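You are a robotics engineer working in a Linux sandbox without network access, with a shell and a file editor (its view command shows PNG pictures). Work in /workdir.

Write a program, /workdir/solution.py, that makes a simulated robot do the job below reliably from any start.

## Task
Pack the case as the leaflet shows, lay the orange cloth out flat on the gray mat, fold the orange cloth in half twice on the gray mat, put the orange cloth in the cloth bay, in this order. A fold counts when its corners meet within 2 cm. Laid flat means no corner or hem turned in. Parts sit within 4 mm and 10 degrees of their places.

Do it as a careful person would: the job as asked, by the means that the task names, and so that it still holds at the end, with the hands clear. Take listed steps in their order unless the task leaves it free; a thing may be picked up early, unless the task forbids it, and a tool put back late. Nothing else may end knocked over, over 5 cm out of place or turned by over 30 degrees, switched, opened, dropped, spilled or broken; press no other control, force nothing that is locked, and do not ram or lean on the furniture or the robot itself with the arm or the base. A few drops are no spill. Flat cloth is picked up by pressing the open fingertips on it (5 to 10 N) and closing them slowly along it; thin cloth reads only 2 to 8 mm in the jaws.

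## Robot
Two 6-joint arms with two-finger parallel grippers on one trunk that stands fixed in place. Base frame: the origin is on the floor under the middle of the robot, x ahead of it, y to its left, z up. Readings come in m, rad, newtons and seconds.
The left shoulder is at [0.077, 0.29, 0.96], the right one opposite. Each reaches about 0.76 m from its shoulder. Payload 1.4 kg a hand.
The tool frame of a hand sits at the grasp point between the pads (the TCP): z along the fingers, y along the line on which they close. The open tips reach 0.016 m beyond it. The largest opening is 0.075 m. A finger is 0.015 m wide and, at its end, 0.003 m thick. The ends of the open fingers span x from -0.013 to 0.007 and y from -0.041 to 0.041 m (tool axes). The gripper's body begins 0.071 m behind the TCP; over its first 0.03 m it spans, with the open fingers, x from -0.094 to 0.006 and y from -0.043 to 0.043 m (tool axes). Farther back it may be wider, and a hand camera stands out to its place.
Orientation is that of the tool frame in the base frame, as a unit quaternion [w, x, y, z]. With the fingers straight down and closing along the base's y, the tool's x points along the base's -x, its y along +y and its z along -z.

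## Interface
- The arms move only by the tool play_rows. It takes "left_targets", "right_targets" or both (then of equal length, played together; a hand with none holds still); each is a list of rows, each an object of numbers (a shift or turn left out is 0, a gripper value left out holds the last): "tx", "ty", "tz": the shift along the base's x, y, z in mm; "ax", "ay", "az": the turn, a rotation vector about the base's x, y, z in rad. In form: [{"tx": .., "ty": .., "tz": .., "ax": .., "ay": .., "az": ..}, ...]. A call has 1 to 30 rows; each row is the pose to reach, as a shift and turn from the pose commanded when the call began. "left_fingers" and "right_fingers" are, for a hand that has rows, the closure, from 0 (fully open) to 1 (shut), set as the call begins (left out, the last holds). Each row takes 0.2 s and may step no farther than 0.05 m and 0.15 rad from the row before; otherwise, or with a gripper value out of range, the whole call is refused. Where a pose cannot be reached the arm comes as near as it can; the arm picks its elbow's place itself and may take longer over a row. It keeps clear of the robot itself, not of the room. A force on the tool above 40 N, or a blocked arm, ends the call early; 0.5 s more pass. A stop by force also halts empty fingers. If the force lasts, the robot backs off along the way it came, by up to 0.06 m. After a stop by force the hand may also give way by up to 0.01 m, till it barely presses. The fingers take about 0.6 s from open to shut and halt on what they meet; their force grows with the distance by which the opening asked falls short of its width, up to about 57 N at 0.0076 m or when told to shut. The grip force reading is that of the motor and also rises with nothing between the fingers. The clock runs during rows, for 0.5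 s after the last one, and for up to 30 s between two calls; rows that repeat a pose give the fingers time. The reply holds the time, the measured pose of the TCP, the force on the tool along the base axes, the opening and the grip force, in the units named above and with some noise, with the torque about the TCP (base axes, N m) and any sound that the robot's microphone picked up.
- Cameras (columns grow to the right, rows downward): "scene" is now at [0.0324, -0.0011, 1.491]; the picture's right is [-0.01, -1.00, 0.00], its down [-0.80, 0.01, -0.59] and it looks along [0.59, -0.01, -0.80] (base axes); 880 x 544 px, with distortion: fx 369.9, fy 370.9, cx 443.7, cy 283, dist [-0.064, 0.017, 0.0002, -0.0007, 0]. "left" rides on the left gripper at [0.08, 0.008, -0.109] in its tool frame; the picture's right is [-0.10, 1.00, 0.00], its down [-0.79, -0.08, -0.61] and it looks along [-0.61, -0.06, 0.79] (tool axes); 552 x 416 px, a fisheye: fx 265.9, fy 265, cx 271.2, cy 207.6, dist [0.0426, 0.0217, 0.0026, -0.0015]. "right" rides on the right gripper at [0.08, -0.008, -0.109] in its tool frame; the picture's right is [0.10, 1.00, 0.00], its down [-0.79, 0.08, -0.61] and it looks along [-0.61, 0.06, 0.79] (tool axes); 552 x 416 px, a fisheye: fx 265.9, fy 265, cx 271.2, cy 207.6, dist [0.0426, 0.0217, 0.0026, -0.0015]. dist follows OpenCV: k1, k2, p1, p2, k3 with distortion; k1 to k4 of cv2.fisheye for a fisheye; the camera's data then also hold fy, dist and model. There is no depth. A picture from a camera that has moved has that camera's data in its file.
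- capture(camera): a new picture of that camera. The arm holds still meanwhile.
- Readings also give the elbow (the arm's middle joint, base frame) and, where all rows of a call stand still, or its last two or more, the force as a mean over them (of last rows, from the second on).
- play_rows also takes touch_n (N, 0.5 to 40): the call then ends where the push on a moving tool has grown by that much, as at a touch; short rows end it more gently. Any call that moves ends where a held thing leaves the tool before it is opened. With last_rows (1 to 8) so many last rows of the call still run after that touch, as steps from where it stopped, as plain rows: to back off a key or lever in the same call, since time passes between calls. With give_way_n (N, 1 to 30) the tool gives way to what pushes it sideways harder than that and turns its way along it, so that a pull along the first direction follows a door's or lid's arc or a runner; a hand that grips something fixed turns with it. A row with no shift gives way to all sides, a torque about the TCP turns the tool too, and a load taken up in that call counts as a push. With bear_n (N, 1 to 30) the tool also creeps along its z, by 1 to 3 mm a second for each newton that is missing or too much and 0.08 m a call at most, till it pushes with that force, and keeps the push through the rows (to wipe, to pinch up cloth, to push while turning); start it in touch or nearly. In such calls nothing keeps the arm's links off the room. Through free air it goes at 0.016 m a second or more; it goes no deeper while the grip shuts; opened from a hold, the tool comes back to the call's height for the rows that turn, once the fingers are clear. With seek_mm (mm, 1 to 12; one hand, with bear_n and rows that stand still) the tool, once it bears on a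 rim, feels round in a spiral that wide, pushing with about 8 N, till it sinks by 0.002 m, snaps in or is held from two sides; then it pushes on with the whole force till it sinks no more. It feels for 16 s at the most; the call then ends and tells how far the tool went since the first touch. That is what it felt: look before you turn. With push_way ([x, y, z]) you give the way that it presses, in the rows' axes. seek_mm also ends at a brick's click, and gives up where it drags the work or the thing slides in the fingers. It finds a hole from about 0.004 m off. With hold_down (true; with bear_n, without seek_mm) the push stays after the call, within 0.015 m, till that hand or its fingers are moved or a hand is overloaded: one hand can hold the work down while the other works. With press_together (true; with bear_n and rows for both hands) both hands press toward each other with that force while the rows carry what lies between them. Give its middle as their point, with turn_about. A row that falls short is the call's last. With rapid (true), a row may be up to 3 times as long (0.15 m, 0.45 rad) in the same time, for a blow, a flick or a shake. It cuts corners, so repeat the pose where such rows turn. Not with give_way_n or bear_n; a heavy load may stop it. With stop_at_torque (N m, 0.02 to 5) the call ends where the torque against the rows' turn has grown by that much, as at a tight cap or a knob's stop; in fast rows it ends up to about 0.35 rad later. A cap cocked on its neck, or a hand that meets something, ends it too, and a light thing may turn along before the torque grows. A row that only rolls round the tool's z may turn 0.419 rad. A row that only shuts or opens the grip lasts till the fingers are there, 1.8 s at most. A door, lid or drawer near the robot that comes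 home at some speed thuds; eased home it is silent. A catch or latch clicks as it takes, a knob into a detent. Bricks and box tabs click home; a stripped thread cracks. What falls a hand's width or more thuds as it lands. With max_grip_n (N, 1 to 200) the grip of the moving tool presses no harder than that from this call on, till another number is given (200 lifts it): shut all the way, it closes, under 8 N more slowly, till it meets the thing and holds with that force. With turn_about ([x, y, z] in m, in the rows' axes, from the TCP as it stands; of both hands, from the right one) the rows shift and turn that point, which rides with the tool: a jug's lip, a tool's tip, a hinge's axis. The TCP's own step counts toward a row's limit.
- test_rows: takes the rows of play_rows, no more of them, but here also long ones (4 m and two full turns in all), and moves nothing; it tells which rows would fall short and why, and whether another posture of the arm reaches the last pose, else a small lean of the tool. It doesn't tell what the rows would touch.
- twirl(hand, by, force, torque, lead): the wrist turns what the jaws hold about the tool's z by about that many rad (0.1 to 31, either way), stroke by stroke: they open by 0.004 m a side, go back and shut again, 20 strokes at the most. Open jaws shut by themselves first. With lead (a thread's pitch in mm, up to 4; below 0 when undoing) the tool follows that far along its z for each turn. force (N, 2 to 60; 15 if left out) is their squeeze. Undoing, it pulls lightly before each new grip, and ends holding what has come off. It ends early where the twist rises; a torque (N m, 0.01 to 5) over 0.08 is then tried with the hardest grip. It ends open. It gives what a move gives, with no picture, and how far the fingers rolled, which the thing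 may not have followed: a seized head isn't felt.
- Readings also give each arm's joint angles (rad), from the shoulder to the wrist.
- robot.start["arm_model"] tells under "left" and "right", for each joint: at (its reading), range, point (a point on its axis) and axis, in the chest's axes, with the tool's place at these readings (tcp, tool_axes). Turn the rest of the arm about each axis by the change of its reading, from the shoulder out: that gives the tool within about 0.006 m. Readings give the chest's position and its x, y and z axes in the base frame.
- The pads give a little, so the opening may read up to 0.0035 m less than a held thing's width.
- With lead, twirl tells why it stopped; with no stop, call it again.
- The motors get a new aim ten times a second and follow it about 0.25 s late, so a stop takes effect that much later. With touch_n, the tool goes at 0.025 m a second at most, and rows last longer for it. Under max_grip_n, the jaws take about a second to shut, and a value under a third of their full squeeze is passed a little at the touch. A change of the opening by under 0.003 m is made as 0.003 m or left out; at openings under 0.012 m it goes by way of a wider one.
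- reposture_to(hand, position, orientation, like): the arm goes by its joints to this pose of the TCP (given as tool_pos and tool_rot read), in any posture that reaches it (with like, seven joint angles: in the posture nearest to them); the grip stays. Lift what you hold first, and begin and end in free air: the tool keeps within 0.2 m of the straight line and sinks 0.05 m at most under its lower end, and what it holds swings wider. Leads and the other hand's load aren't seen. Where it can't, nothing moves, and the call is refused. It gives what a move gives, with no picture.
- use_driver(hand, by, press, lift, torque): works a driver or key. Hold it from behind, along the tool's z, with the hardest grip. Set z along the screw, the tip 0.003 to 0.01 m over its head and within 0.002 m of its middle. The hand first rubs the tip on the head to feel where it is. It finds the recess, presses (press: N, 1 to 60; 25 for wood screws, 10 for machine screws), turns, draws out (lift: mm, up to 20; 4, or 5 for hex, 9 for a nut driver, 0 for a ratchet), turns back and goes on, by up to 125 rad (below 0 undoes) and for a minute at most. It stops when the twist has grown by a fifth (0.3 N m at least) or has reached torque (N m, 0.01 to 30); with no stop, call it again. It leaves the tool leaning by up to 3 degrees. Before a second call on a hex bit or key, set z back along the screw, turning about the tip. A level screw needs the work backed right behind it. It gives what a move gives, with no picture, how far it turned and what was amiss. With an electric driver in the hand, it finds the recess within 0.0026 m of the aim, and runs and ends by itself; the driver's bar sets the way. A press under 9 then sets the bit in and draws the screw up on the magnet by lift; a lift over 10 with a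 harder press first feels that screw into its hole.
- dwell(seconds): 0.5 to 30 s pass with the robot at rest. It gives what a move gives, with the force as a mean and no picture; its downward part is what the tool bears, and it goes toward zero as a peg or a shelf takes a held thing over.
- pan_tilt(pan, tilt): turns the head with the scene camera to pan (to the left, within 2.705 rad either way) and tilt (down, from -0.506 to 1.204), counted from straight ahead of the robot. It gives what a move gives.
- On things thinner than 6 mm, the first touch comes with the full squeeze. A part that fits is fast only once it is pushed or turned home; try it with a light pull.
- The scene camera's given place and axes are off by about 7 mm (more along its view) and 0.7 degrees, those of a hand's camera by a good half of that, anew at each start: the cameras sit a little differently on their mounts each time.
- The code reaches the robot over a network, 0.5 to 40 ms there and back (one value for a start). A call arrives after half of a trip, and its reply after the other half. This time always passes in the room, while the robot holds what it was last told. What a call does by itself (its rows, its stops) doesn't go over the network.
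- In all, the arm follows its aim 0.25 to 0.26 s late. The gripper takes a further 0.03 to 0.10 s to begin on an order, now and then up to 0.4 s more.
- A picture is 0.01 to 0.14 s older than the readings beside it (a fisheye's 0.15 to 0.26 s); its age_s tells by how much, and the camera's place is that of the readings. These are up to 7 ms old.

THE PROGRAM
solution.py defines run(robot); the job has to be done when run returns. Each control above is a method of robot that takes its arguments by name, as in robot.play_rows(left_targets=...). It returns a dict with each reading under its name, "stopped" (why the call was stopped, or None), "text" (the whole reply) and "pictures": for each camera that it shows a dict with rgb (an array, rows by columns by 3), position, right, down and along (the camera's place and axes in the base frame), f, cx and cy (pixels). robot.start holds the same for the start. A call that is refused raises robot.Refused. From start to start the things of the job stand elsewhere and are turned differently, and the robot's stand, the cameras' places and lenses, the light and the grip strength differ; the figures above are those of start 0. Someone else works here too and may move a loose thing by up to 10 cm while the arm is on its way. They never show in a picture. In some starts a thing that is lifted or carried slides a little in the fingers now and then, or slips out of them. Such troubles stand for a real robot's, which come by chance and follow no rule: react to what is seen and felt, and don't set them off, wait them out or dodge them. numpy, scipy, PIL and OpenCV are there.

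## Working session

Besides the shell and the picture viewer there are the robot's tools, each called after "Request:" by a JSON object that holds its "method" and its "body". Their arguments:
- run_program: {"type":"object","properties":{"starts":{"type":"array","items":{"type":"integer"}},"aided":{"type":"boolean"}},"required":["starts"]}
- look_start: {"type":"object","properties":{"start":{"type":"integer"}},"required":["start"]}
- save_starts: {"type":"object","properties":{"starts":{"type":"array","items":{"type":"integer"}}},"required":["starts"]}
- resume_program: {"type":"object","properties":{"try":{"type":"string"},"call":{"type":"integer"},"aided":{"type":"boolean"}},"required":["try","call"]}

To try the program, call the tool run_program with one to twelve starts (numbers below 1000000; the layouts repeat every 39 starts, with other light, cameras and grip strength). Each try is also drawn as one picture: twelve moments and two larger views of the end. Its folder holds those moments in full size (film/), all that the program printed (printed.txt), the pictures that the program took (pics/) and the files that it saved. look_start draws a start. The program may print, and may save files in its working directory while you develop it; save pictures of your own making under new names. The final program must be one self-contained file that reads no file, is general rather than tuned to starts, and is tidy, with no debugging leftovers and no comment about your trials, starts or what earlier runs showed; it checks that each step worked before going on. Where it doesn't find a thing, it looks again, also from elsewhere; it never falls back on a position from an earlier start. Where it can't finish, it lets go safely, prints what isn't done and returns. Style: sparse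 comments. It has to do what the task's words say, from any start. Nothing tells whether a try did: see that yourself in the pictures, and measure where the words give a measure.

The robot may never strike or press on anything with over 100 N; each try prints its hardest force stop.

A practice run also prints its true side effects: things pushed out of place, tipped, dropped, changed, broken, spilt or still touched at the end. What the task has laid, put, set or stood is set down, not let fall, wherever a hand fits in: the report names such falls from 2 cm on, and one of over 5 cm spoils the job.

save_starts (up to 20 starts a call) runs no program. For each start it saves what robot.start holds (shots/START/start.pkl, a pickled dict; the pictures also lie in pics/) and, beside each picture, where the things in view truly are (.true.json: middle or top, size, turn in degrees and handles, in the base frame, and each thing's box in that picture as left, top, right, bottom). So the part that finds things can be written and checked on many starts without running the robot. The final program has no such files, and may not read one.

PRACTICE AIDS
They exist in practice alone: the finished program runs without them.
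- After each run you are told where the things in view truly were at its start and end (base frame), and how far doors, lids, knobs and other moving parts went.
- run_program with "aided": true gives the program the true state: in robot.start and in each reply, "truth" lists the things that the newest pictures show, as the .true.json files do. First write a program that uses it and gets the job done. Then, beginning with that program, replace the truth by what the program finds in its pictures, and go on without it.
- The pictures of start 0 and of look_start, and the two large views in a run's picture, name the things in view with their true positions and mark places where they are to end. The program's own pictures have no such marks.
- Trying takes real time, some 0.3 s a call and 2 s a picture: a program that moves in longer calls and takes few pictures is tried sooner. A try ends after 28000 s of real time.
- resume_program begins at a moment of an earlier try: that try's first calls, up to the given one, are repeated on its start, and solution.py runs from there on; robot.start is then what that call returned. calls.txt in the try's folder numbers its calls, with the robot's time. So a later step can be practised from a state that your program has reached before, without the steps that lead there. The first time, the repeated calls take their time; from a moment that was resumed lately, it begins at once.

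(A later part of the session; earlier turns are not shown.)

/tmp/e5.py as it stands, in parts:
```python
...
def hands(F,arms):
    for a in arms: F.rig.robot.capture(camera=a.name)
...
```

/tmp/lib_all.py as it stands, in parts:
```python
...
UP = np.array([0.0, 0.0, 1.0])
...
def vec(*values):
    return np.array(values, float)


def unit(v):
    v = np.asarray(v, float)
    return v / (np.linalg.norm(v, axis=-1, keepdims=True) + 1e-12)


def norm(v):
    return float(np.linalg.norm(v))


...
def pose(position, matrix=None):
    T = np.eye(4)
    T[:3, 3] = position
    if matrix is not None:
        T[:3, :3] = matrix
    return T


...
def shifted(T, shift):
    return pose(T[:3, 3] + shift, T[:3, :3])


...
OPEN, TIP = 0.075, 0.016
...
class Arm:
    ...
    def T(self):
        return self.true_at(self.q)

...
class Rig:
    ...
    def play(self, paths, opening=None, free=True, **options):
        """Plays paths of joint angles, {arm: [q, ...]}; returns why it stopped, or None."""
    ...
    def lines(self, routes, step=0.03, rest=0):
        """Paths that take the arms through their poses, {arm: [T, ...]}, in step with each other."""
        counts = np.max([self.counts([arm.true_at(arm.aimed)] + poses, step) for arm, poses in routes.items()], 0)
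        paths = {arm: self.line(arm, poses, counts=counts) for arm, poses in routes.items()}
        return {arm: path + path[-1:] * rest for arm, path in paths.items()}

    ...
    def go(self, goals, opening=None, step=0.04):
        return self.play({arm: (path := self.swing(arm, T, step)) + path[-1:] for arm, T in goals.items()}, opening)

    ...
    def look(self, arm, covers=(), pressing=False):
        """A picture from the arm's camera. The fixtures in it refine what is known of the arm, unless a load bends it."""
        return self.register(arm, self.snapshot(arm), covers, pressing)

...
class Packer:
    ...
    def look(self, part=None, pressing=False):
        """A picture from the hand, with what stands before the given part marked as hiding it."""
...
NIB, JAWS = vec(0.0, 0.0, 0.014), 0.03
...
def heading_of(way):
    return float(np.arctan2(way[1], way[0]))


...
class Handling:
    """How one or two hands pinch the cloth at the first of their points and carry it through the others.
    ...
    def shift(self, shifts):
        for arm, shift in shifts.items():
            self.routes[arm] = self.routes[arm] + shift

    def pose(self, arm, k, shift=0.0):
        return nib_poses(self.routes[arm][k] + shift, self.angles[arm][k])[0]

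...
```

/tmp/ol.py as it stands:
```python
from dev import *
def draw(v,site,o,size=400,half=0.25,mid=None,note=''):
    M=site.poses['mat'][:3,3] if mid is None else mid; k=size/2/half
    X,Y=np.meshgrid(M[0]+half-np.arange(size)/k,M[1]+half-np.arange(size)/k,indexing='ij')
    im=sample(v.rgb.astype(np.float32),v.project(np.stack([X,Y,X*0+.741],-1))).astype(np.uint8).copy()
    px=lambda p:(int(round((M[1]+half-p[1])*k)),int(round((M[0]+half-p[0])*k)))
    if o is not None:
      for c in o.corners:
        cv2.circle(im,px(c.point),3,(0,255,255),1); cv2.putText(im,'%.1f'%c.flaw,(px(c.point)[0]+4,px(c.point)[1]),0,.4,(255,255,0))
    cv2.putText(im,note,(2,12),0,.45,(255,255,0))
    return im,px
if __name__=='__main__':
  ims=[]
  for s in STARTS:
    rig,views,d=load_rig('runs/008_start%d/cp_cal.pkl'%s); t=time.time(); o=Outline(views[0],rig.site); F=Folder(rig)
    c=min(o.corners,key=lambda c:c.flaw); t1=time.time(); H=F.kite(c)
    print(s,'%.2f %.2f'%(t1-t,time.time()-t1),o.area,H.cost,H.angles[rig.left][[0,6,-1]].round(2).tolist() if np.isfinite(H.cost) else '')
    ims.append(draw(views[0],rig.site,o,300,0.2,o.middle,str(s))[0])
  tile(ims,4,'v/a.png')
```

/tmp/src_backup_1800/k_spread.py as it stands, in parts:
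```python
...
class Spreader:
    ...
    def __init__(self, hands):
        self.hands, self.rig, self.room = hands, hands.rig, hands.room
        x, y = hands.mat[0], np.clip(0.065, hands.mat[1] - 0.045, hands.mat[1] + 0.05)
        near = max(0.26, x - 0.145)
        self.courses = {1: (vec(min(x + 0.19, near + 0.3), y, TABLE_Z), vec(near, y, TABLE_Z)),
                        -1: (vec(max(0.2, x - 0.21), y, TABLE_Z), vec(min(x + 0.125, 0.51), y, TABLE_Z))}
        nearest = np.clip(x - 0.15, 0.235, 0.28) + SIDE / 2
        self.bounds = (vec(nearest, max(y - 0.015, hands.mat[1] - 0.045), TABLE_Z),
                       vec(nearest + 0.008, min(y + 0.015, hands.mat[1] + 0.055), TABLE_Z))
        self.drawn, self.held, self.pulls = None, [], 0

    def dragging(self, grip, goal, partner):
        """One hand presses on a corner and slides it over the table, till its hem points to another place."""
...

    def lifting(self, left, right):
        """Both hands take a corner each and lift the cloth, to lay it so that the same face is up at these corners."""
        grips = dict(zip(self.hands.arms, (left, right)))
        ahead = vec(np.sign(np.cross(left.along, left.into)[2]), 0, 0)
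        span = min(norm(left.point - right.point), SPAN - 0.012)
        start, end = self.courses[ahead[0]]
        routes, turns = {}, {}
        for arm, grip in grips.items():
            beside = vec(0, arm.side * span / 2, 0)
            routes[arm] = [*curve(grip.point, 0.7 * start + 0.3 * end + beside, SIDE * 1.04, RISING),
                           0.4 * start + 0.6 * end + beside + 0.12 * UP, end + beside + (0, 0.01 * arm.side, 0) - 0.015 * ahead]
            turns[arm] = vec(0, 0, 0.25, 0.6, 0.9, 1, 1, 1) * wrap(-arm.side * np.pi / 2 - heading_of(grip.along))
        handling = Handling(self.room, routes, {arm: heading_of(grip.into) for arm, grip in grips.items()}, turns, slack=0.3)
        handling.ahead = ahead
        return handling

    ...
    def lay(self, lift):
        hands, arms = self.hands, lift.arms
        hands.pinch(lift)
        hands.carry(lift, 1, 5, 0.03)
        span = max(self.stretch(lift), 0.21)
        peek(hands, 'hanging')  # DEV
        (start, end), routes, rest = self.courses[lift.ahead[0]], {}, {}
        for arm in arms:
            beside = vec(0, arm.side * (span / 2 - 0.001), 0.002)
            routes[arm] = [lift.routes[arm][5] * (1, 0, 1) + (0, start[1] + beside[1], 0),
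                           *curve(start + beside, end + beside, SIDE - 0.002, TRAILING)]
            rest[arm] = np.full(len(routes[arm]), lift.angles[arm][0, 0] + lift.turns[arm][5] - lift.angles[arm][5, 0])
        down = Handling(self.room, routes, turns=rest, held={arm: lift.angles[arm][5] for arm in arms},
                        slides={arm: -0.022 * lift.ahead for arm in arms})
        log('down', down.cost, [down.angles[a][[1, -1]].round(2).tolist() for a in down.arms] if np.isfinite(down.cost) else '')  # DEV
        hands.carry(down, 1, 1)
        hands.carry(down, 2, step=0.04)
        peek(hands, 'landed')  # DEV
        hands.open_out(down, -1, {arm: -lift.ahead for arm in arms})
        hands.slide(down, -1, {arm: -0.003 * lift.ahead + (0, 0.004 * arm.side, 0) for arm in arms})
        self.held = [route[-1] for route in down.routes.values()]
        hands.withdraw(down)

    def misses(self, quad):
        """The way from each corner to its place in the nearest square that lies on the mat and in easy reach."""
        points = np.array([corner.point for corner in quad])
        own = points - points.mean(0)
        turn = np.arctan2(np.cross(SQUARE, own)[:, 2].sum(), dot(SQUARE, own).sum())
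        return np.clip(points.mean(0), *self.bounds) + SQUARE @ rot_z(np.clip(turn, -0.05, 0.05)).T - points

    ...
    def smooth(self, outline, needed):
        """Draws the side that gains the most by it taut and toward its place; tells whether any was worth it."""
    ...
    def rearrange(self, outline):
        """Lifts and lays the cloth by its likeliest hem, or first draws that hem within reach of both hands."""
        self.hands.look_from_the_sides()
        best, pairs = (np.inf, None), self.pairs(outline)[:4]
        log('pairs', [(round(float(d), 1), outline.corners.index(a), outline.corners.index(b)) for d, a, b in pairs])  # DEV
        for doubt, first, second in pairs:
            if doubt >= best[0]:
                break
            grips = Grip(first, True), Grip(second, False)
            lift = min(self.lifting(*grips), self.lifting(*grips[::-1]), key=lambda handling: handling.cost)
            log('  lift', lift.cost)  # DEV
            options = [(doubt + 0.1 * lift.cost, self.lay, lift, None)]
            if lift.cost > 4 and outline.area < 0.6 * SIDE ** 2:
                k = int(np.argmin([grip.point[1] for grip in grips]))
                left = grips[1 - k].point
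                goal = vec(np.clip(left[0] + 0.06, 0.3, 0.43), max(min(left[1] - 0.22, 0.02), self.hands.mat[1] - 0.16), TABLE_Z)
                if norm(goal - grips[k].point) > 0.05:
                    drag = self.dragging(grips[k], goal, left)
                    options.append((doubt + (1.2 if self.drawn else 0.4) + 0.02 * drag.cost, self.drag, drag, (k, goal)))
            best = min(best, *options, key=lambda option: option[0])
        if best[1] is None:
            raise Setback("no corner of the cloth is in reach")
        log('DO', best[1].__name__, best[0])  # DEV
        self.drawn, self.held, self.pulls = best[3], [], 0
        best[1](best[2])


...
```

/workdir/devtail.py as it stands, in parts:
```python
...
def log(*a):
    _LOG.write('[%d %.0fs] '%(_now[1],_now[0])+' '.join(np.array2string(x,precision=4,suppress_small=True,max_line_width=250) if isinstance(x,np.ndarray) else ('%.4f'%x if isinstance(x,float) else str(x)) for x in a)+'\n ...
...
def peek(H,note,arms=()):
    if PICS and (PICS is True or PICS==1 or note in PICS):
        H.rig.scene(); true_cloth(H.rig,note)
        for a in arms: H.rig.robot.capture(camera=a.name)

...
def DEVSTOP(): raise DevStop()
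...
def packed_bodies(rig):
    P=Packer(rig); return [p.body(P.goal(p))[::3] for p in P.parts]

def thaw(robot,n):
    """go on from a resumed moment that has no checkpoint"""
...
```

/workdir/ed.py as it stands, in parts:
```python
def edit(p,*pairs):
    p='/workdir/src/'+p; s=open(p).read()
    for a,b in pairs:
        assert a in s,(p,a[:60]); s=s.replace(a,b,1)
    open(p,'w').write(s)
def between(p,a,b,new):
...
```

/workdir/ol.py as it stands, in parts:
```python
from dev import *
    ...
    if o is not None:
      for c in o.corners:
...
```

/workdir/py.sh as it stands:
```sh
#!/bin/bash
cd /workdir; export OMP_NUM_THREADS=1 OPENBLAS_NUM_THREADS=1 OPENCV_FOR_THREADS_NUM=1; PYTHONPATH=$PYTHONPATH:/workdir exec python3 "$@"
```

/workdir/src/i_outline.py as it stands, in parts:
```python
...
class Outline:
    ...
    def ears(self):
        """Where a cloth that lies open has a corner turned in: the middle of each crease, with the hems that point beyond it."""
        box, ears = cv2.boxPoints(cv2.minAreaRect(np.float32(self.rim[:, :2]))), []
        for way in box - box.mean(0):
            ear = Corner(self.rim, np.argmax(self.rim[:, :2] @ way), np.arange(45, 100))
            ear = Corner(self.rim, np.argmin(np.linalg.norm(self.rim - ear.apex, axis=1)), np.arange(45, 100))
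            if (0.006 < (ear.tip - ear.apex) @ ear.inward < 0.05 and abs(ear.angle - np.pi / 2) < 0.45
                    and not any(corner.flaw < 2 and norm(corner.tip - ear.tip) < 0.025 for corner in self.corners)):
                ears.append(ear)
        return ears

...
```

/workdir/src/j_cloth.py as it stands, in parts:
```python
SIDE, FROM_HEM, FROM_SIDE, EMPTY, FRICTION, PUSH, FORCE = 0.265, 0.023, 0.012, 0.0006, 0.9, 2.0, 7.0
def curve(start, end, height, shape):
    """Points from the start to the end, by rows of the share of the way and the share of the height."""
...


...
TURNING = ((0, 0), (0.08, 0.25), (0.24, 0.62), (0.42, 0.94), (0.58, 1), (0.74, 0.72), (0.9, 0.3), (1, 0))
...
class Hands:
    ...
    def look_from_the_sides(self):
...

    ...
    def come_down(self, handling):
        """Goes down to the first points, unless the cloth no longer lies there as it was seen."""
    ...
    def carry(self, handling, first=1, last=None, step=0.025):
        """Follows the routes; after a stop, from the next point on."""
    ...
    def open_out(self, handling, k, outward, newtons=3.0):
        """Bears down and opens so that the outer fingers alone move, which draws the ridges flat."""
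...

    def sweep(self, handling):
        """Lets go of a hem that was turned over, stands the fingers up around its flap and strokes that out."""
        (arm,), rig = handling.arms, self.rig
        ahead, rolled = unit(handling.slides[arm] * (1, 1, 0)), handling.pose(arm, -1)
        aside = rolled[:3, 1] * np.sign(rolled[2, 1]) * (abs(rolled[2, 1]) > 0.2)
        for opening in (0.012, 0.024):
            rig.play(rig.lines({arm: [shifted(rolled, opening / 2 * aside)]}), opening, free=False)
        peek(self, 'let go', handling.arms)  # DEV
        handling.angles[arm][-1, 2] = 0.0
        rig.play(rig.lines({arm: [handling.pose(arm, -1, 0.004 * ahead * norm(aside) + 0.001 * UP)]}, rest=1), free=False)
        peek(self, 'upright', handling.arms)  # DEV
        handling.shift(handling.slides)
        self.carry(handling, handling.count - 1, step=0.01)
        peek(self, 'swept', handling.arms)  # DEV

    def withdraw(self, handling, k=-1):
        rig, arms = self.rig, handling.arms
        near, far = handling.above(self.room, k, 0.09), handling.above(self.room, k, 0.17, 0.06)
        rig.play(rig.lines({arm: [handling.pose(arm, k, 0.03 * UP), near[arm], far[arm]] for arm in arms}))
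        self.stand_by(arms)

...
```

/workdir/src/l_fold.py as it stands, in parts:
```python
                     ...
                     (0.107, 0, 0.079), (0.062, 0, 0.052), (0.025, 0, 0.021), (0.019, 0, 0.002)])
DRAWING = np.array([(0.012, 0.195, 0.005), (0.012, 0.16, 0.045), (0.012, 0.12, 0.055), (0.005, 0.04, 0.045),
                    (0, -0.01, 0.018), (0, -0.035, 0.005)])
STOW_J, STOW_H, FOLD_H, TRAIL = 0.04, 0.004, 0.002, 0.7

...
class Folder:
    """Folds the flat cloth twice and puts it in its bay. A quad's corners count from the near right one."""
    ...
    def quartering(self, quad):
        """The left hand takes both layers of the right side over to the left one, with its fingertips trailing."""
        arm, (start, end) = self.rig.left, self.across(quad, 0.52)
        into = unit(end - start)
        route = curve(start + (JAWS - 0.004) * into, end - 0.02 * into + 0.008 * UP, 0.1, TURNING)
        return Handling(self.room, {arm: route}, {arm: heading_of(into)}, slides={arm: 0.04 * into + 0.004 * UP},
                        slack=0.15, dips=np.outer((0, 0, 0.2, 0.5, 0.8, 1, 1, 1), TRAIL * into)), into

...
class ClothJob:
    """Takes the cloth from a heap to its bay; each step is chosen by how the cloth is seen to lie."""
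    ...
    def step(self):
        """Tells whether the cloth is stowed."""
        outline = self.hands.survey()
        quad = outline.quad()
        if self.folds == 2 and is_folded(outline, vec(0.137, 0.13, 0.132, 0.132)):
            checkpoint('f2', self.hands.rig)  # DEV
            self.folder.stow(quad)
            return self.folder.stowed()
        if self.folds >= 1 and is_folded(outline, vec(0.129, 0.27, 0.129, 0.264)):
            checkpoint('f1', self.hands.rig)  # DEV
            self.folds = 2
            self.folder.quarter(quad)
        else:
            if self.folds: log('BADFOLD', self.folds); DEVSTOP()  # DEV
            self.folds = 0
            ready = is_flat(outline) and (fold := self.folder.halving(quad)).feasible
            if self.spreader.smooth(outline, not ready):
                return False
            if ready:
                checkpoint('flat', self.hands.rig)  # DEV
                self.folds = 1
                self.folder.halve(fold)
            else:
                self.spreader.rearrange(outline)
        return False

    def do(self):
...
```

Request:
{"method": "resume_program", "body": {"try": "038_start11", "call": 121, "aided": true}}

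```text
start 11: the program ran to its end; ended at 225 s after 16 calls; force stops 0; side effects: none; picture: runs/041_start11/film.png
truly, at the start (base frame, m): splicing block middle [0.434, -0.67, 0.755], turned 62.0 degrees; leader roll middle [0.207, -0.484, 0.757], turned 75.0 degrees; leader roll middle [0.252, -0.6, 0.756], turned 1.0 degrees; splicing roll middle [0.301, -0.478, 0.757], turned 39.0 degrees; head brush middle [0.297, -0.68, 0.775], turned 38.0 degrees; oil bottle middle [0.369, -0.494, 0.786], turned 21.0 degrees; head cleaner bottle middle [0.481, -0.498, 0.787], turned -90.0 degrees; swab tube middle [0.492, -0.585, 0.788], turned 2.0 degrees; orange cloth middle [0.332, 0.11, 0.757], its own corners [[0.339, 0.215, 0.741], [0.339, 0.137, 0.74], [0.395, -0.011, 0.741], [0.249, 0.132, 0.741]], 31% lying open; gray mat top [0.345, -0.01, 0.74], turned -90.0 degrees; cloth bay top [0.408, -0.332, 0.753], turned -90.0 degrees; case board middle [0.345, -0.41, 0.744], turned -90.0 degrees; tape care case middle [0.345, -0.332, 0.774], turned -90.0 degrees; case leaflet middle [0.664, -0.058, 0.873], turned -84.0 degrees
truly, at the end (base frame, m): splicing block middle [0.434, -0.67, 0.755], turned 62.0 degrees; leader roll middle [0.207, -0.484, 0.757], turned 75.0 degrees; leader roll middle [0.252, -0.6, 0.756], turned 1.0 degrees; splicing roll middle [0.301, -0.478, 0.757], turned 39.0 degrees; head brush middle [0.297, -0.68, 0.775], turned 38.0 degrees; oil bottle middle [0.369, -0.494, 0.786], turned 21.0 degrees; head cleaner bottle middle [0.481, -0.498, 0.787], turned -90.0 degrees; swab tube middle [0.492, -0.585, 0.788], turned 2.0 degrees; orange cloth middle [0.372, 0.055, 0.743], its own corners [[0.499, -0.084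, 0.741], [0.247, -0.049, 0.741], [0.257, 0.199, 0.741], [0.445, 0.108, 0.758]], 84% lying open; gray mat top [0.345, -0.01, 0.74], turned -90.0 degrees; cloth bay top [0.408, -0.332, 0.753], turned -90.0 degrees; case board middle [0.345, -0.41, 0.744], turned -90.0 degrees; tape care case middle [0.345, -0.332, 0.774], turned -90.0 degrees
```

```bash
cd /workdir; grep -h "DEPTH\|slid\|TRUE\|Err" runs/041_start11/log.txt | cut -c1-200
```

```text
[126 203s]  TRUE open 0.9100 top 0.7510 corners [[154, -74, 1], [-98, -39, 1], [-88, 209, 1], [130, 143, 1]]
[126 203s] DEPTH [2, 3, 4, 26] [(1, 19), (3, 24)]
[133 220s]   slid left [-41. -34.  -1.] [-35. -32.  -0.] [-7.5  1.8  5.3]
[136 224s]  TRUE open 0.8400 top 0.7660 corners [[154, -74, 1], [-98, -39, 1], [-88, 209, 1], [100, 118, 18]]
[136 224s] DEPTH [3, 3, 5, 22] [(1, 19)]
[137 224s]  TRUE open 0.8400 top 0.7660 corners [[154, -74, 1], [-98, -39, 1], [-88, 209, 1], [100, 118, 18]]
[137 224s] DEPTH [3, 3, 5, 21] [(1, 16)]
```

```bash
cd /workdir; cat > e_tmp.py <<'E'
from ed import *
between('j_cloth.py','    def sweep(self, handling):','    def withdraw(self','''    def sweep(self, handling):
        """Lets go of a hem that was turned over, stands the fingers up around its flap and strokes that out."""
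        rig, rolled = self.rig, {arm: handling.pose(arm, -1) for arm in handling.arms}
        aside = {arm: T[:3, 1] * np.sign(T[2, 1]) * (abs(T[2, 1]) > 0.2) for arm, T in rolled.items()}
        for opening in (0.012, 0.024):
            rig.play(rig.lines({arm: [shifted(T, opening / 2 * aside[arm])] for arm, T in rolled.items()}), opening, free=False)
        peek(self, 'let go', handling.arms)  # DEV
        for angles in handling.angles.values():
            angles[-1, 2] = 0.0
        rig.play(rig.lines({arm: [handling.pose(arm, -1, 0.004 * unit(slide * (1, 1, 0)) * norm(aside[arm]) + 0.001 * UP)]
                            for arm, slide in handling.slides.items()}, rest=1), free=False)
        peek(self, 'upright', handling.arms)  # DEV
        handling.shift(handling.slides)
        self.carry(handling, handling.count - 1, step=0.01)
        peek(self, 'swept', handling.arms)  # DEV

''')
edit('k_spread.py',
('''        self.drawn, self.held, self.pulls = None, [], 0

''','''        self.drawn, self.held, self.brushed, self.pulls, self.tucks = None, [], [], 0, 0

'''),
('''    def lifting(self, left, right):
        """Both hands take a corner each and lift the cloth, to lay it so that the same face is up at these corners."""
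''','''    def lifting(self, left, right, over):
        """Both hands take a corner each and lift the cloth, to lay it with the same face up at these corners or turned over."""
'''),
('''ahead = vec(np.sign(np.cross(left.along, left.into)[2]), 0, 0)''','''ahead = vec(np.sign(np.cross(left.along, left.into)[2]) * (-1 if over else 1), 0, 0)'''),
('''        start, end = self.courses[ahead[0]]
''','''        start, end = self.courses[ahead[0]]
        end = end + (0.02 * ahead + 0.002 * UP) * over
'''),
('''end + beside + (0, 0.01 * arm.side, 0) - 0.015 * ahead]''','''end + beside + (0, 0.01 * arm.side, 0) - (0.035 if over else 0.015) * ahead]'''),
('''        handling.ahead = ahead
''','''        handling.ahead, handling.course, handling.over = ahead, (start, end), over
'''),
('''self.courses[lift.ahead[0]], {}, {}''','''lift.course, {}, {}'''),
('''slides={arm: -0.022 * lift.ahead for arm in arms})''','''slides={arm: (-0.042 if lift.over else -0.022) * lift.ahead for arm in arms})'''),
('''        hands.open_out(down, -1, {arm: -lift.ahead for arm in arms})
        hands.slide(down, -1, {arm: -0.003 * lift.ahead + (0, 0.004 * arm.side, 0) for arm in arms})
''','''        if lift.over:
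            hands.sweep(down)
        else:
            hands.open_out(down, -1, {arm: -lift.ahead for arm in arms})
            hands.slide(down, -1, {arm: -0.003 * lift.ahead + (0, 0.004 * arm.side, 0) for arm in arms})
'''),
('''    def misses(self, quad):
        """The way from''','''    def brush(self, outline):
        """Strokes outward over a corner that may be turned in on top; tells whether there was one."""
        for ear in outline.ears():
            route = np.array([ear.tip + (ear.blunt + 0.018) * ear.inward, ear.apex - 0.005 * ear.inward]) + 0.003 * UP
            if all(norm(ear.apex - point) > 0.08 for point in self.brushed):
                self.brushed.append(ear.apex)
                stroke = min((Handling(self.room, {arm: route}, {arm: heading_of(ear.inward)}, opening=0.0, slack=0.6, rolls=(0,))
                              for arm in self.hands.arms), key=lambda handling: handling.cost)
                log('BRUSH', (ear.apex - self.hands.mat)[:2], ear.blunt, stroke.cost)  # DEV
                if stroke.feasible:
                    self.hands.come_down(stroke)
                    self.hands.carry(stroke, 0, step=0.012)
                    self.hands.withdraw(stroke)
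                    return True
        return False

    def misses(self, quad):
        """The way from'''),
('''        """Lifts and lays the cloth by its likeliest hem, or first draws that hem within reach of both hands."""
        self.hands.look_from_the_sides()
''','''        """Lifts and lays the cloth by its likeliest hem, or first draws that hem within reach of both hands.

        A corner that stays turned in after that lies underneath with a set crease; turning the cloth over brings it up."""
        self.hands.look_from_the_sides()
        self.tucks = self.tucks + 1 if outline.ears() else 0
        over = self.tucks > 0 and self.tucks % 2 == 0
'''),
('''min(self.lifting(*grips), self.lifting(*grips[::-1]), key''','''min(self.lifting(*grips, over), self.lifting(*grips[::-1], over), key'''),
('''log('DO', best[1].__name__, best[0])''','''log('DO', best[1].__name__, best[0], 'OVER' * over)'''),
('''        self.drawn, self.held, self.pulls = best[3], [], 0
''','''        self.drawn, self.held, self.brushed, self.pulls = best[3], [], [], 0
'''))
edit('i_outline.py',
('''        box, ears = cv2.boxPoints(cv2.minAreaRect(np.float32(self.rim[:, :2]))), []
''','''        if self.area < 0.75 * SIDE ** 2:
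            return []
        box, ears = cv2.boxPoints(cv2.minAreaRect(np.float32(self.rim[:, :2]))), []
'''))
edit('l_fold.py',
('''            if self.spreader.smooth(outline, not ready):
''','''            if self.spreader.smooth(outline, not ready) or not ready and self.spreader.brush(outline):
'''),
('''STOW_J, STOW_H, FOLD_H, TRAIL = 0.04, 0.004, 0.002, 0.7''','''STOW_J, STOW_H, FOLD_J, FOLD_H, TRAIL = 0.03, 0.005, 0.04, 0.0009, 0.7'''),
('''        route = curve(start + (JAWS - 0.004) * into, end - 0.02 * into + 0.008 * UP, 0.1, TURNING)
        return Handling(self.room, {arm: route}, {arm: heading_of(into)}, slides={arm: 0.04 * into + 0.004 * UP},
                        slack=0.15,''','''        route = curve(start + (FOLD_J - 0.004) * into, end - (FOLD_J - 0.01) * into + 0.008 * UP, 0.095, TURNING)
        return Handling(self.room, {arm: route}, {arm: heading_of(into)}, slides={arm: 0.05 * into + 0.004 * UP},
                        opening=FOLD_J, slack=0.15,'''),
('''(0.005, 0.04, 0.045),
                    (0, -0.01, 0.018), (0, -0.035, 0.005)])''','''(0.005, 0.04, 0.045),
                    (0, -0.02, 0.018), (0, -0.048, 0.005)])'''))
E
python3 e_tmp.py; cat > /tmp/x.py <<'E'
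PICS=('landed',)
def experiment(robot):
    rig=thaw(robot,121); J=ClothJob(rig,packed_bodies(rig)); H=J.hands
    rig.go({arm: shifted(arm.T,(0,0,0.01)) for arm in H.arms},OPEN)
    for arm in H.arms: rig.look(arm)
    J.spreader.tucks=1; J.spreader.brushed=[H.mat+(0.17,0.17,0),H.mat+(-0.1,-0.05,0)]
    global LIMIT; LIMIT=170
    def stop(self,fold): DEVSTOP()
    Folder.halve=stop
    J.do()
E
./mk.sh /tmp/x.py
```

```text
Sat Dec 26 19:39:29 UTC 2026
```

Request:
{"method": "resume_program", "body": {"try": "038_start11", "call": 121, "aided": true}}

```text
start 11: the program ran to its end; ended at 378 s after 92 calls; force stops 0; side effects: none; picture: runs/042_start11/film.png
truly, at the start (base frame, m): splicing block middle [0.434, -0.67, 0.755], turned 62.0 degrees; leader roll middle [0.207, -0.484, 0.757], turned 75.0 degrees; leader roll middle [0.252, -0.6, 0.756], turned 1.0 degrees; splicing roll middle [0.301, -0.478, 0.757], turned 39.0 degrees; head brush middle [0.297, -0.68, 0.775], turned 38.0 degrees; oil bottle middle [0.369, -0.494, 0.786], turned 21.0 degrees; head cleaner bottle middle [0.481, -0.498, 0.787], turned -90.0 degrees; swab tube middle [0.492, -0.585, 0.788], turned 2.0 degrees; orange cloth middle [0.332, 0.11, 0.757], its own corners [[0.339, 0.215, 0.741], [0.339, 0.137, 0.74], [0.395, -0.011, 0.741], [0.249, 0.132, 0.741]], 31% lying open; gray mat top [0.345, -0.01, 0.74], turned -90.0 degrees; cloth bay top [0.408, -0.332, 0.753], turned -90.0 degrees; case board middle [0.345, -0.41, 0.744], turned -90.0 degrees; tape care case middle [0.345, -0.332, 0.774], turned -90.0 degrees; case leaflet middle [0.664, -0.058, 0.873], turned -84.0 degrees
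truly, at the end (base frame, m): splicing block middle [0.434, -0.67, 0.755], turned 62.0 degrees; leader roll middle [0.207, -0.484, 0.757], turned 75.0 degrees; leader roll middle [0.252, -0.6, 0.756], turned 1.0 degrees; splicing roll middle [0.301, -0.478, 0.757], turned 39.0 degrees; head brush middle [0.297, -0.68, 0.775], turned 38.0 degrees; oil bottle middle [0.369, -0.494, 0.786], turned 21.0 degrees; head cleaner bottle middle [0.481, -0.498, 0.787], turned -90.0 degrees; swab tube middle [0.492, -0.585, 0.788], turned 2.0 degrees; orange cloth middle [0.359, 0.044, 0.742], its own corners [[0.224, -0.082, 0.742], [0.441, -0.085, 0.742], [0.467, 0.16, 0.759], [0.251, 0.162, 0.757]], 89% lying open; gray mat top [0.345, -0.01, 0.74], turned -90.0 degrees; cloth bay top [0.408, -0.332, 0.753], turned -90.0 degrees; case board middle [0.345, -0.41, 0.744], turned -90.0 degrees; tape care case middle [0.345, -0.332, 0.774], turned -90.0 degrees
```

```bash
cd /workdir; grep -h "area\|DO \|BRUSH\|SETB\|Err\|down" runs/042_start11/log.txt | cut -c1-200; C=$(grep " area" runs/042_start11/log.txt | sed -E 's/^\[([0-9]+) .*/\1/' | tr '\n' ',' | sed 's/,$//'); NOC=1 HALF=0.19 ./py.sh osheet.py v/a.png 3 420 042_start11:$C
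```

```text
[127 205s] area 0.904 1(-93,-41 a100 f0.9) 0(154,-73 a85 f0.4) 2(-89,206 a88 f0.7) 
[129 205s] DO lay 3.6907 OVER
[139 226s] down 0.2576 [[[1.42, -0.3, 0.0], [1.57, -0.15, 0.0]], [[1.57, 0.15, 0.0], [1.57, 0.15, 0.0]]]
[150 248s] area 0.818 0(-83,-101 a87 f0.4) x(147,-82 a81 f0.8) x(127,179 a80 f0.7) x(-85,129 a143 f2.9) [231 262 219 230]
[161 268s] area 0.812 0(-118,-60 a89 f0.2) x(109,-72 a90 f0.5) x(131,184 a67 f3.0) x(-91,167 a125 f2.1) [228 257 223 229]
[172 288s] area 0.828 0(-140,-30 a89 f0.2) x(78,-57 a104 f1.3) 2(138,188 a101 f1.3) x(-98,193 a127 f2.3) [221 253 236 227]
[183 317s] area 0.859 0(-105,-73 a86 f0.4) x(122,-82 a104 f1.0) x(155,173 a88 f0.7) x(-81,154 a130 f2.3) [228 258 237 229]
[194 335s] area 0.874 0(-114,-70 a91 f0.3) x(112,-85 a99 f0.9) x(146,171 a93 f0.7) x(-92,170 a120 f2.0) [228 259 238 242]
[205 354s] area 0.883 0(-110,-83 a94 f0.4) x(132,-91 a80 f1.0) x(138,168 a94 f0.5) 
[205 354s] BRUSH [-0.0992  0.1751] 0.0157 0.0629
```

View /workdir/v/a.png

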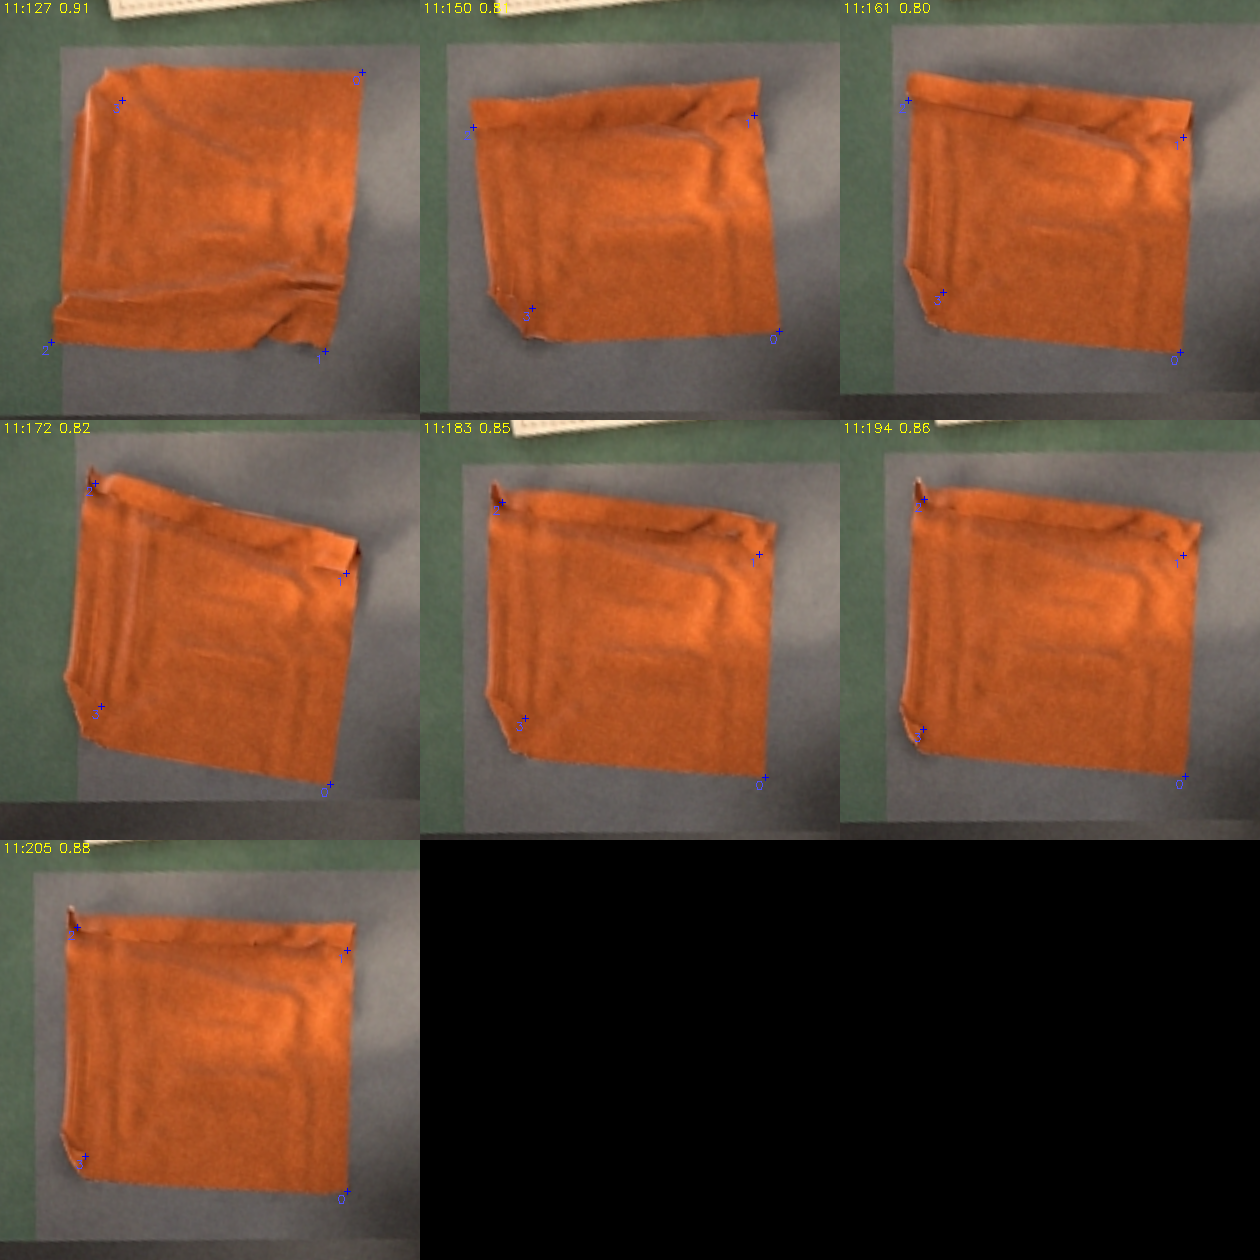

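```bash
cd /workdir; cat src/g_pack.py
```

```text
POCKET_DEPTH = 0.0173
# The leaflet's steps: part, its place in the case, its turn there, the height at which it starts to go in.
LEAFLET = [
    [("splicing roll", (*SHORT_PEG[:2], FOAM_Z), 0.0, SHORT_PEG[2]),
     ("red leader roll", (*TALL_PEG[:2], FOAM_Z), 0.0, TALL_PEG[2]),
     ("splicing block", (*SLOT, FOAM_Z - POCKET_DEPTH), np.pi / 2, FOAM_Z)],
    [("oil bottle", (*POCKETS["oil bottle"][:2], FOAM_Z - POCKET_DEPTH), 0.0, FOAM_Z),
     ("head brush", (*POCKETS["head brush"][:2], FOAM_Z - POCKET_DEPTH), 0.0, FOAM_Z),
     ("green leader roll", (*TALL_PEG[:2], FOAM_Z + 0.016), 0.0, TALL_PEG[2])],
    [("swab tube", (*POCKETS["swab tube"][:2], FOAM_Z - POCKET_DEPTH), 0.0, FOAM_Z),
     ("cleaner bottle", (*POCKETS["cleaner bottle"][:2], FOAM_Z - POCKET_DEPTH), 0.0, FOAM_Z)]]
SURE, LET_GO = 0.72, 0.002
# Where to aim beside a part's place, try after try, in mm along the tool's x and y.
TRIES = ((0, 0), (0, 0), (-1.3, 0), (1.3, 0), (-2.6, 0), (2.6, 0), (0, 1.2), (0, -1.2))


class Part:
    def __init__(self, name, place, turn, mouth):
        self.name, self.shape, self.place, self.mouth = name, SHAPES[name], pose(place, rot_z(turn)), mouth
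        self.T, self.packed = None, False

    @property
    def centre(self):
        return apply(self.T, self.shape.height / 2 * UP)

    @property
    def upright(self):
        return self.T[2, 2] > 0.8

    def body(self, T=None):
        return apply(self.T if T is None else T, self.shape.hull)


class Setback(Exception):
    """An attempt that failed and can be made again."""


class Packer:
    """Packs the parts into the case with the right arm."""

    def __init__(self, rig):
        self.rig, self.arm, self.site = rig, rig.right, rig.site
        self.steps = [[Part(*row) for row in step] for step in LEAFLET]
        self.parts = [part for step in self.steps for part in step]
        self.held, self.load, self.outline = None, None, None

    def others(self, part=None):
        return [other for other in self.parts if other is not part and other.T is not None]

    def goal(self, part):
        return self.site.poses["case"] @ part.place

    def look(self, part=None, pressing=False):
        """A picture from the hand, with what stands before the given part marked as hiding it."""
        bodies = [other.body()[::4] for other in self.others(part)]
        own = [] if part is None else [part.body() if self.load is None else apply(self.arm.T, self.load)]
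        view = self.rig.look(self.arm, bodies + own, pressing)
        for body, behind in itertools.product(bodies, own):
            if norm(body.mean(0) - view.eye) < norm(behind.mean(0) - view.eye) and body[:, 2].max() > behind[:, 2].min():
                view.cover(body, 2)
        return view

    # Finding the parts

    def adopt(self, part, views, spots, floor=SURE):
        """Looks for the part at these spots; takes the best sighting that is sure and not inside another part."""
        taken = [other.centre for other in self.others(part)]
        for sighting in seek(views, self.site, part.shape, spots):
            if sighting.score > floor and all(norm(sighting.centre - centre) > 0.015 for centre in taken):
                part.T, part.packed = sighting.T, False
                log('found', part.name, sighting.centre, 'up', sighting.T[2, 2], sighting.colour, sighting.fit.share)  # DEV
                if isinstance(part.shape, Block):
                    self.find_groove(part, views)
                return True
        return False

    @staticmethod
    def find_groove(part, views):
        flipped = part.T @ pose(part.shape.height * UP, rot([np.pi, 0, 0]))
        this, other = (part.shape.grooved(views, T) for T in (part.T, flipped))
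        if (0.08 if this is None else this) < (0.08 if other is None else other):
            part.T = flipped

    def survey(self, views=None):
        """Finds the parts whose places are not known: beside the case first, then all over the table."""
        near = [(0.06, -0.21, 0.5), (-0.02, -0.25, -0.9), (-0.04, -0.26, 1.2), (-0.06, -0.17, -1.4)]
        wide = [(0.0, -0.02, 0.0), (-0.02, 0.05, 1.0), (0.05, -0.3, -1.4), (0.04, -0.12, 1.4)]
        for stops, spots in (([], table_spots(self.site)), (near, table_spots(self.site)),
                             (wide, np.vstack([table_spots(self.site), table_spots(self.site, (-0.2, 0.16), (-0.11, 0.5))]))):
            if stops or views:
                views = list(views or []) if stops is not near else []
                for x, y, yaw in stops:
                    self.travel(self.rig.hover(self.arm, apply(self.site.poses["case"], (x, y, 0.95)), yaw), OPEN)
                    views.append(self.look())
                if stops is wide:
                    self.rig.park([self.arm])
                    self.rig.face(apply(self.site.poses["case"], (0, -0.1, TABLE_Z)))
                    views.append(self.rig.scene())
                for part in self.parts:
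                    if part.T is None and not self.sits(part, views):
                        self.adopt(part, views, spots)
            if all(part.T is not None for part in self.parts):
                return

    def keep_track(self, view, part):
        """Forgets the places of the loose parts near this one that are no longer where they were."""
        for other in self.others():
            if not other.packed and norm(other.centre - part.centre) < 0.14:
                colour, sight = (float(v[0]) for v in likeness([view], self.site, other.shape, other.T))
                if sight > 0.8 and colour < 0.0:
                    seen = sight_near([view], self.site, other.shape, other.T)
                    log('not as before', other.name, colour, sight, seen.colour, seen.fit.share, (seen.centre - other.centre) * 1000)  # DEV
                    if seen.fit.share < 0.45 or norm(seen.centre - other.centre) > 0.005:
                        other.T = None

    def sits(self, part, views):
        """Whether the views show the part at its place."""
        goal = self.goal(part)
        seen = Sighting(views, self.site, part.shape, goal, spread(0.0012, 0.03), above=FOAM_Z)
        log('sits', part.name, gap(goal, seen.T) * 1000, seen.colour, seen.fit.share, seen.sight) if seen.score > 0 else 0  # DEV
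        if seen.score > 0.5:
            part.T, part.packed = goal, True
        return seen.score > 0.5

    # Moving

    def travel(self, T, opening=None, then=()):
        """Straight up over all the parts, across to above the pose, and down through it and any further poses."""
        arm, rig = self.arm, self.rig
        for height in CLEAR_Z + np.arange(0.0, 0.1, 0.02):
            start, end = (lifted(P, OPEN, self.load, height) for P in (arm.T, T))
            path = rig.line(arm, [start if arm.ease(start) > -0.06 else lifted(arm.T, OPEN, self.load)], 0.025)
            across = rig.swing(arm, end if arm.ease(end) > -0.06 else lifted(T, OPEN, self.load), start=path[-1])
            if all(norm(gap(P, lifted(P, OPEN, self.load, CLEAR_Z - 0.012))) < 1e-6 for P in map(arm.true_at, across)):
                break
        if opening is not None and opening > arm.width and norm(gap(arm.T, start)) > 0.01:
            self.checked(rig.play({arm: path}))
            path = []
        path += across + rig.line(arm, [T, *then], 0.02, across[-1])
        self.checked(rig.play({arm: path + path[-1:]}, opening))

    @staticmethod
    def checked(stopped):
        if stopped:
            raise Setback(stopped)

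    def plan(self, part, barred=(), aside=False):
        """A grasp and the tool's poses to pick and to place: in the case if it can be, else at a better spot."""
        shape, planner = part.shape, Planner(self.arm, Room(self.site, [p.body()[::3] for p in self.others(part)]))
        planner.barred = list(barred)
        spins = [pose(np.zeros(3), rot_z(angle)) for angle in shape.spins]

        def spots(axes):
            return [(T := self.standing(shape, spot, rot_z(yaw) @ axes),
                     cost + 4 * (norm(T[:2, 2]) - T[:2, 2] @ unit(self.arm.base[:2] - T[:2, 3])))
                    for spot, cost in self.free_spots(part) for yaw in np.arange(12) * np.pi / 6]

        if part.upright:
            ways = (shape, plain_grasps(shape), [part.T @ spin for spin in spins])
            home = [(shifted(self.goal(part), LET_GO * UP) @ spin, 0.0) for spin in spins]
            return (not aside and planner.carry(*ways, home)) or planner.carry(*ways, spots(np.eye(3)))
        overturned = part.T[2, 2] < -0.8
        lying = rot(np.cross(vec(0, 1, 0) if overturned else unit(part.T[2, :3] * (1, 1, 0)), UP) * np.pi / 2)
        ways = (shape, turning_grasps(shape, part.T), [part.T])
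        return ((not overturned and planner.carry(*ways, spots(np.eye(3)), 1.0))
                or planner.carry(*ways, spots(lying), 1.0))

    def standing(self, shape, spot, axes):
        T = pose(spot, axes) @ pose(-shape.height / 2 * UP)
        return shifted(T, (spot[2] - apply(T, shape.hull)[:, 2].min()) * UP)

    def free_spots(self, part):
        """A few level places with room around them, each with a cost."""
        spots = table_spots(self.site, (-0.14, 0.13), (-0.36, 0.07))[::7]
        ring = ring_edge(np.zeros(3), 0.045, ANY, 12)[:, :3]
        level = np.abs(self.site.floor(spots[:, None] + ring) - spots[:, 2:]).max(1) < 0.001
        spots = spots[level & (spots[:, 2] < FOAM_Z)]
        room = np.min([np.linalg.norm((spots - other.centre)[:, :2], axis=1) for other in self.others(part)], 0)
        costs = (20 * np.maximum(0.13 - room, 0) + 1.0 * self.site.within("case", spots, CASE_HALF)
                 + 6 * np.abs(np.linalg.norm((spots - self.arm.base)[:, :2], axis=1) - 0.35))
        order = np.argsort(costs + 100 * (room < 0.07))
        return [(spots[k], costs[k]) for k in order[apart(spots[order], 0.06, 3)]]

    def choose(self, part, aside=False):
        """A plan that the robot itself finds clear of its own body, or None."""
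        barred = []
        while len(barred) < 12 and (found := self.plan(part, barred, aside)):
            blocked = [T for T in found[2:] if not self.rig.reachable(
                self.arm, self.rig.swing(self.arm, lifted(T, OPEN)) + [self.arm.joints_for(T)[0]])]
            log('plan', part.name, found[0], [np.r_[T[:3, 3], np.arccos(-T[2, 2]), np.arctan2(-T[1, 0], -T[0, 0])].round(3).tolist() for T in found[2:]], 'blocked', len(blocked))  # DEV
            if not blocked:
                return (part, *found[1:])
            barred += blocked
        return None

    def next_move(self, part):
        """The plan for this part or, where it is hemmed in, for moving a neighbour aside."""
        for other in sorted(self.others(), key=lambda other: norm(other.centre - part.centre)):
            if not other.packed and norm(other.centre - part.centre) < 0.13:
                if move := self.choose(other, aside=other is not part):
                    return move
        part.T = None
        raise Setback("no grasp of the %s is in reach" % part.name)

    def pick(self, part, grasp, pick):
        arm, rig = self.arm, self.rig
        top = part.body()[:, 2].max()
        for height in (CLEAR_Z, top + 0.012):
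            high = lifted(pick, OPEN, z=height)
            if height < CLEAR_Z:
                self.checked(rig.move(arm, [high], 0.02, rest=1))
            else:
                self.travel(high, grasp.opening)
            view, known = self.look(part), len(self.others())
            self.keep_track(view, part)
            if len(self.others()) < known:
                raise Setback("a part was moved")
            seen = sight_near([view], self.site, part.shape, part.T)
            log('near', part.name, (seen.centre - part.centre) * 1000, seen.colour, seen.fit.share, seen.sight, view.located)  # DEV
            if seen.score > 0.55 and seen.sight > 0.4:
                T = aligned(seen.T, part.T, part.shape)
                part.T, pick = T, T @ inverse(part.T) @ pick
        self.checked(rig.line_up(arm, pick, 0.0014))
        rig.hold([arm], 0.0, 2)
        log('grip', arm.width, grasp.width, arm.squeeze, gap(pick, arm.T) * 1000)  # DEV
        if not -0.006 < arm.width - grasp.width < 0.004:
            self.let_go(part, grasp.opening)
            raise Setback("the %s was not gripped" % part.name)
        held = inverse(arm.T) @ part.T
        self.keep(part, shifted(held, (0, -apply(held, apply(grasp.T, PAD))[1], 0)))
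        self.anchor(part, self.look(part), part.T[2, 3])

    def keep(self, part, held):
        self.held, self.load = held, apply(held, part.shape.hull[::4])

    def anchor(self, part, view, z):
        """Learns how the part sits in the fingers, from a picture in which it rests at a known height."""
        T = view.tool @ self.held
        seen = Sighting([view], self.site, part.shape, shifted(T, (z - T[2, 3]) * UP),
                        spread((0.002, 0.002, 0.0002), (0.003, 0.003, 0.02)))
        log('anchor', part.name, gap(self.held, inverse(view.tool) @ seen.T) * 1000, seen.colour, seen.fit.share, view.located)  # DEV
        self.keep(part, inverse(view.tool) @ seen.T)
        self.trace(part, view)

    def trace(self, part, view):
        T = view.tool @ self.held
        self.outline = placed(traced(view, part.shape.edges(T, view)), inverse(T))

    def watch(self, part, grasp, pressing=False):
        """Looks whether the part has slid in the fingers since; returns the view."""
        if self.arm.width < grasp.width - 0.007:
            self.let_go(part, OPEN)
            raise Setback("the %s slipped out" % part.name)
        view = self.look(part, pressing)
        if len(self.outline) < 14:
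            self.trace(part, view)
        T, axes = view.tool @ self.held, np.kron(np.eye(2), view.tool[:3, :3])
        cov = axes @ spread((0.006, 0.0005, 0.007), (0.01, 0.15, 0.02)) @ axes.T

        def edges_of(P, _):
            return placed(self.outline, P)

        still = Fit([view], edges_of, T, 1e-6 * cov, (2,))
        log('   still', still.share, len(self.outline), view.located)  # DEV
        if still.share < 0.6 and still.expected > 12:
            slid = Fit([view], edges_of, search_pose([view], edges_of, T, cov), cov, (4, 3, 2), T, 0.3)
            log('   slid?', slid.share, gap(self.held, inverse(view.tool) @ slid.T) * 1000)  # DEV
            if slid.share > max(still.share + 0.25, 0.55):
                self.keep(part, inverse(view.tool) @ slid.T)
        return view

    def let_go(self, part, opening):
        self.rig.hold([self.arm], opening, 2)
        self.load, part.T = None, None
        self.rig.move(self.arm, [shifted(self.arm.T, 0.015 * UP)], 0.008, free=False)
        self.rig.move(self.arm, [lifted(self.arm.T, opening)], 0.025)

    def tool_for(self, part, T, z):
        """The tool's pose that holds the part at this pose, raised or lowered to this height."""
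        T = aligned(T, self.arm.T @ self.held, part.shape)
        return shifted(T, (z - T[2, 3]) * UP) @ inverse(self.held)

    def sink(self, depth, rock=0.0):
        """Goes straight on down, rocking the part about its middle if asked."""
        arm = self.arm
        low, pivot = shifted(arm.true_at(arm.aimed), -depth * UP), pose(arm.at - 0.025 * UP)
        turns = [(rock * np.cos(a), rock * np.sin(a), 0) for a in np.arange(9) * np.pi / 2] if rock else []
        self.checked(self.rig.move(arm, [low] + [pivot @ pose(np.zeros(3), rot(turn)) @ inverse(pivot) @ low
                                                 for turn in turns] + [low], 0.004, rest=1, free=False))

    def enter(self, part, grasp, goal, may_anchor):
        """One try at the mouth of the part's place; tells whether the part went in."""
        arm, rig = self.arm, self.rig
        for _ in range(2):
            self.checked(rig.line_up(arm, self.tool_for(part, goal, part.mouth + 0.003), 0.0009))
            self.watch(part, grasp)
            miss = gap(arm.T, self.tool_for(part, goal, part.mouth + 0.003))
            log('miss', miss * 1000)  # DEV
            if norm(miss[:2]) < 0.001:
                break
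        self.sink(0.01 - miss[2])
        log('pushed', gap(arm.T, self.tool_for(part, goal, part.mouth - 0.007)) * 1000, arm.force)  # DEV
        if (arm.T @ self.held)[2, 3] < part.mouth - 0.0055:
            return True
        view = self.watch(part, grasp, pressing=True)
        depth = part.mouth - (view.tool @ self.held)[2, 3]
        log('depth', depth * 1000, gap(view.tool, self.tool_for(part, goal, part.mouth)) * 1000)  # DEV
        if depth < 0.0035 and view.located and may_anchor:
            self.anchor(part, view, part.mouth)
        return depth >= 0.0035

    def seat(self, part, grasp, goal):
        """Lowers the entered part to the bottom; tells whether it got there."""
        arm = self.arm
        self.sink((arm.true_at(arm.aimed) @ self.held)[2, 3] - goal[2, 3])
        for rock in (0.0, 0.03, 0.06):
            if rock:
                self.sink(0.003, rock)
            height = (self.watch(part, grasp, pressing=True).tool @ self.held)[2, 3] - goal[2, 3]
            log('down', height * 1000, ((arm.T @ self.held)[2, 3] - goal[2, 3]) * 1000, arm.force)  # DEV
            if height < 0.003:
                return True
        return False

    def insert(self, part, grasp, goal):
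        arm = self.arm
        self.travel(shifted(goal, (part.mouth + 0.014 - goal[2, 3]) * UP) @ inverse(self.held))
        self.watch(part, grasp)
        for k, (x, y) in enumerate(TRIES):
            aim = shifted(goal, (x * unit(np.cross(arm.T[:3, 1], UP)) + y * arm.T[:3, 1]) / 1000)
            if self.enter(part, grasp, aim, k == 0) and self.seat(part, grasp, goal):
                self.let_go(part, grasp.letting_go)
                if not self.sits(part, [self.look()]):
                    raise Setback("the %s is not at its place" % part.name)
                return
            self.checked(self.rig.move(arm, [self.tool_for(part, aim, part.mouth + 0.008)], 0.008, free=False))
        raise Setback("the %s does not go in" % part.name)

    def set_down(self, part, grasp, T):
        self.travel(shifted(T, 0.016 * UP) @ inverse(self.held))
        self.watch(part, grasp)
        self.checked(self.rig.line_up(self.arm, self.tool_for(part, T, T[2, 3] + 0.003), 0.002))
        self.sink((self.arm.T @ self.held)[2, 3] - T[2, 3] + 0.001)
        self.let_go(part, grasp.opening)
        part.T = T

    def carry(self, part, grasp, pick, place):
        """Takes the part to its place in the case or to another spot; after a setback, back to where it stood."""
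        part.T = pick @ inverse(grasp.T)
        self.pick(part, grasp, pick)
        target, origin = place @ inverse(grasp.T), self.arm.T @ self.held
        try:
            if norm((target - self.goal(part))[:3, 3]) < 2 * LET_GO:
                self.insert(part, grasp, shifted(target, -LET_GO * UP))
            else:
                self.set_down(part, grasp, target)
        finally:
            if self.load is not None:
                self.set_down(part, grasp, origin)

    def pack(self, part):
        for _ in range(9):
            try:
                if any(other.T is None for other in self.parts):
                    self.survey()
                if part.packed:
                    return
                if part.T is None:
                    raise Unfinished("the %s was not found" % part.name)
                self.carry(*self.next_move(part))
            except Setback as setback:
                log('SETBACK', setback)  # DEV
                print("Trying again:", setback)
                if self.load is not None:
                    raise Unfinished("a part could not be set down") from setback
        if not part.packed:
            raise Unfinished("the %s is not packed" % part.name)


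def aligned(T, like, shape):
    """The pose T of a part, spun about its own axis, if it is round, to lie as near as it can to another."""
    if isinstance(shape, Block):
        return T
    own = T[:3, :3].T @ like[:3, :3]
    return T @ pose(np.zeros(3), rot_z(np.arctan2(own[1, 0] - own[0, 1], own[0, 0] + own[1, 1])))
```

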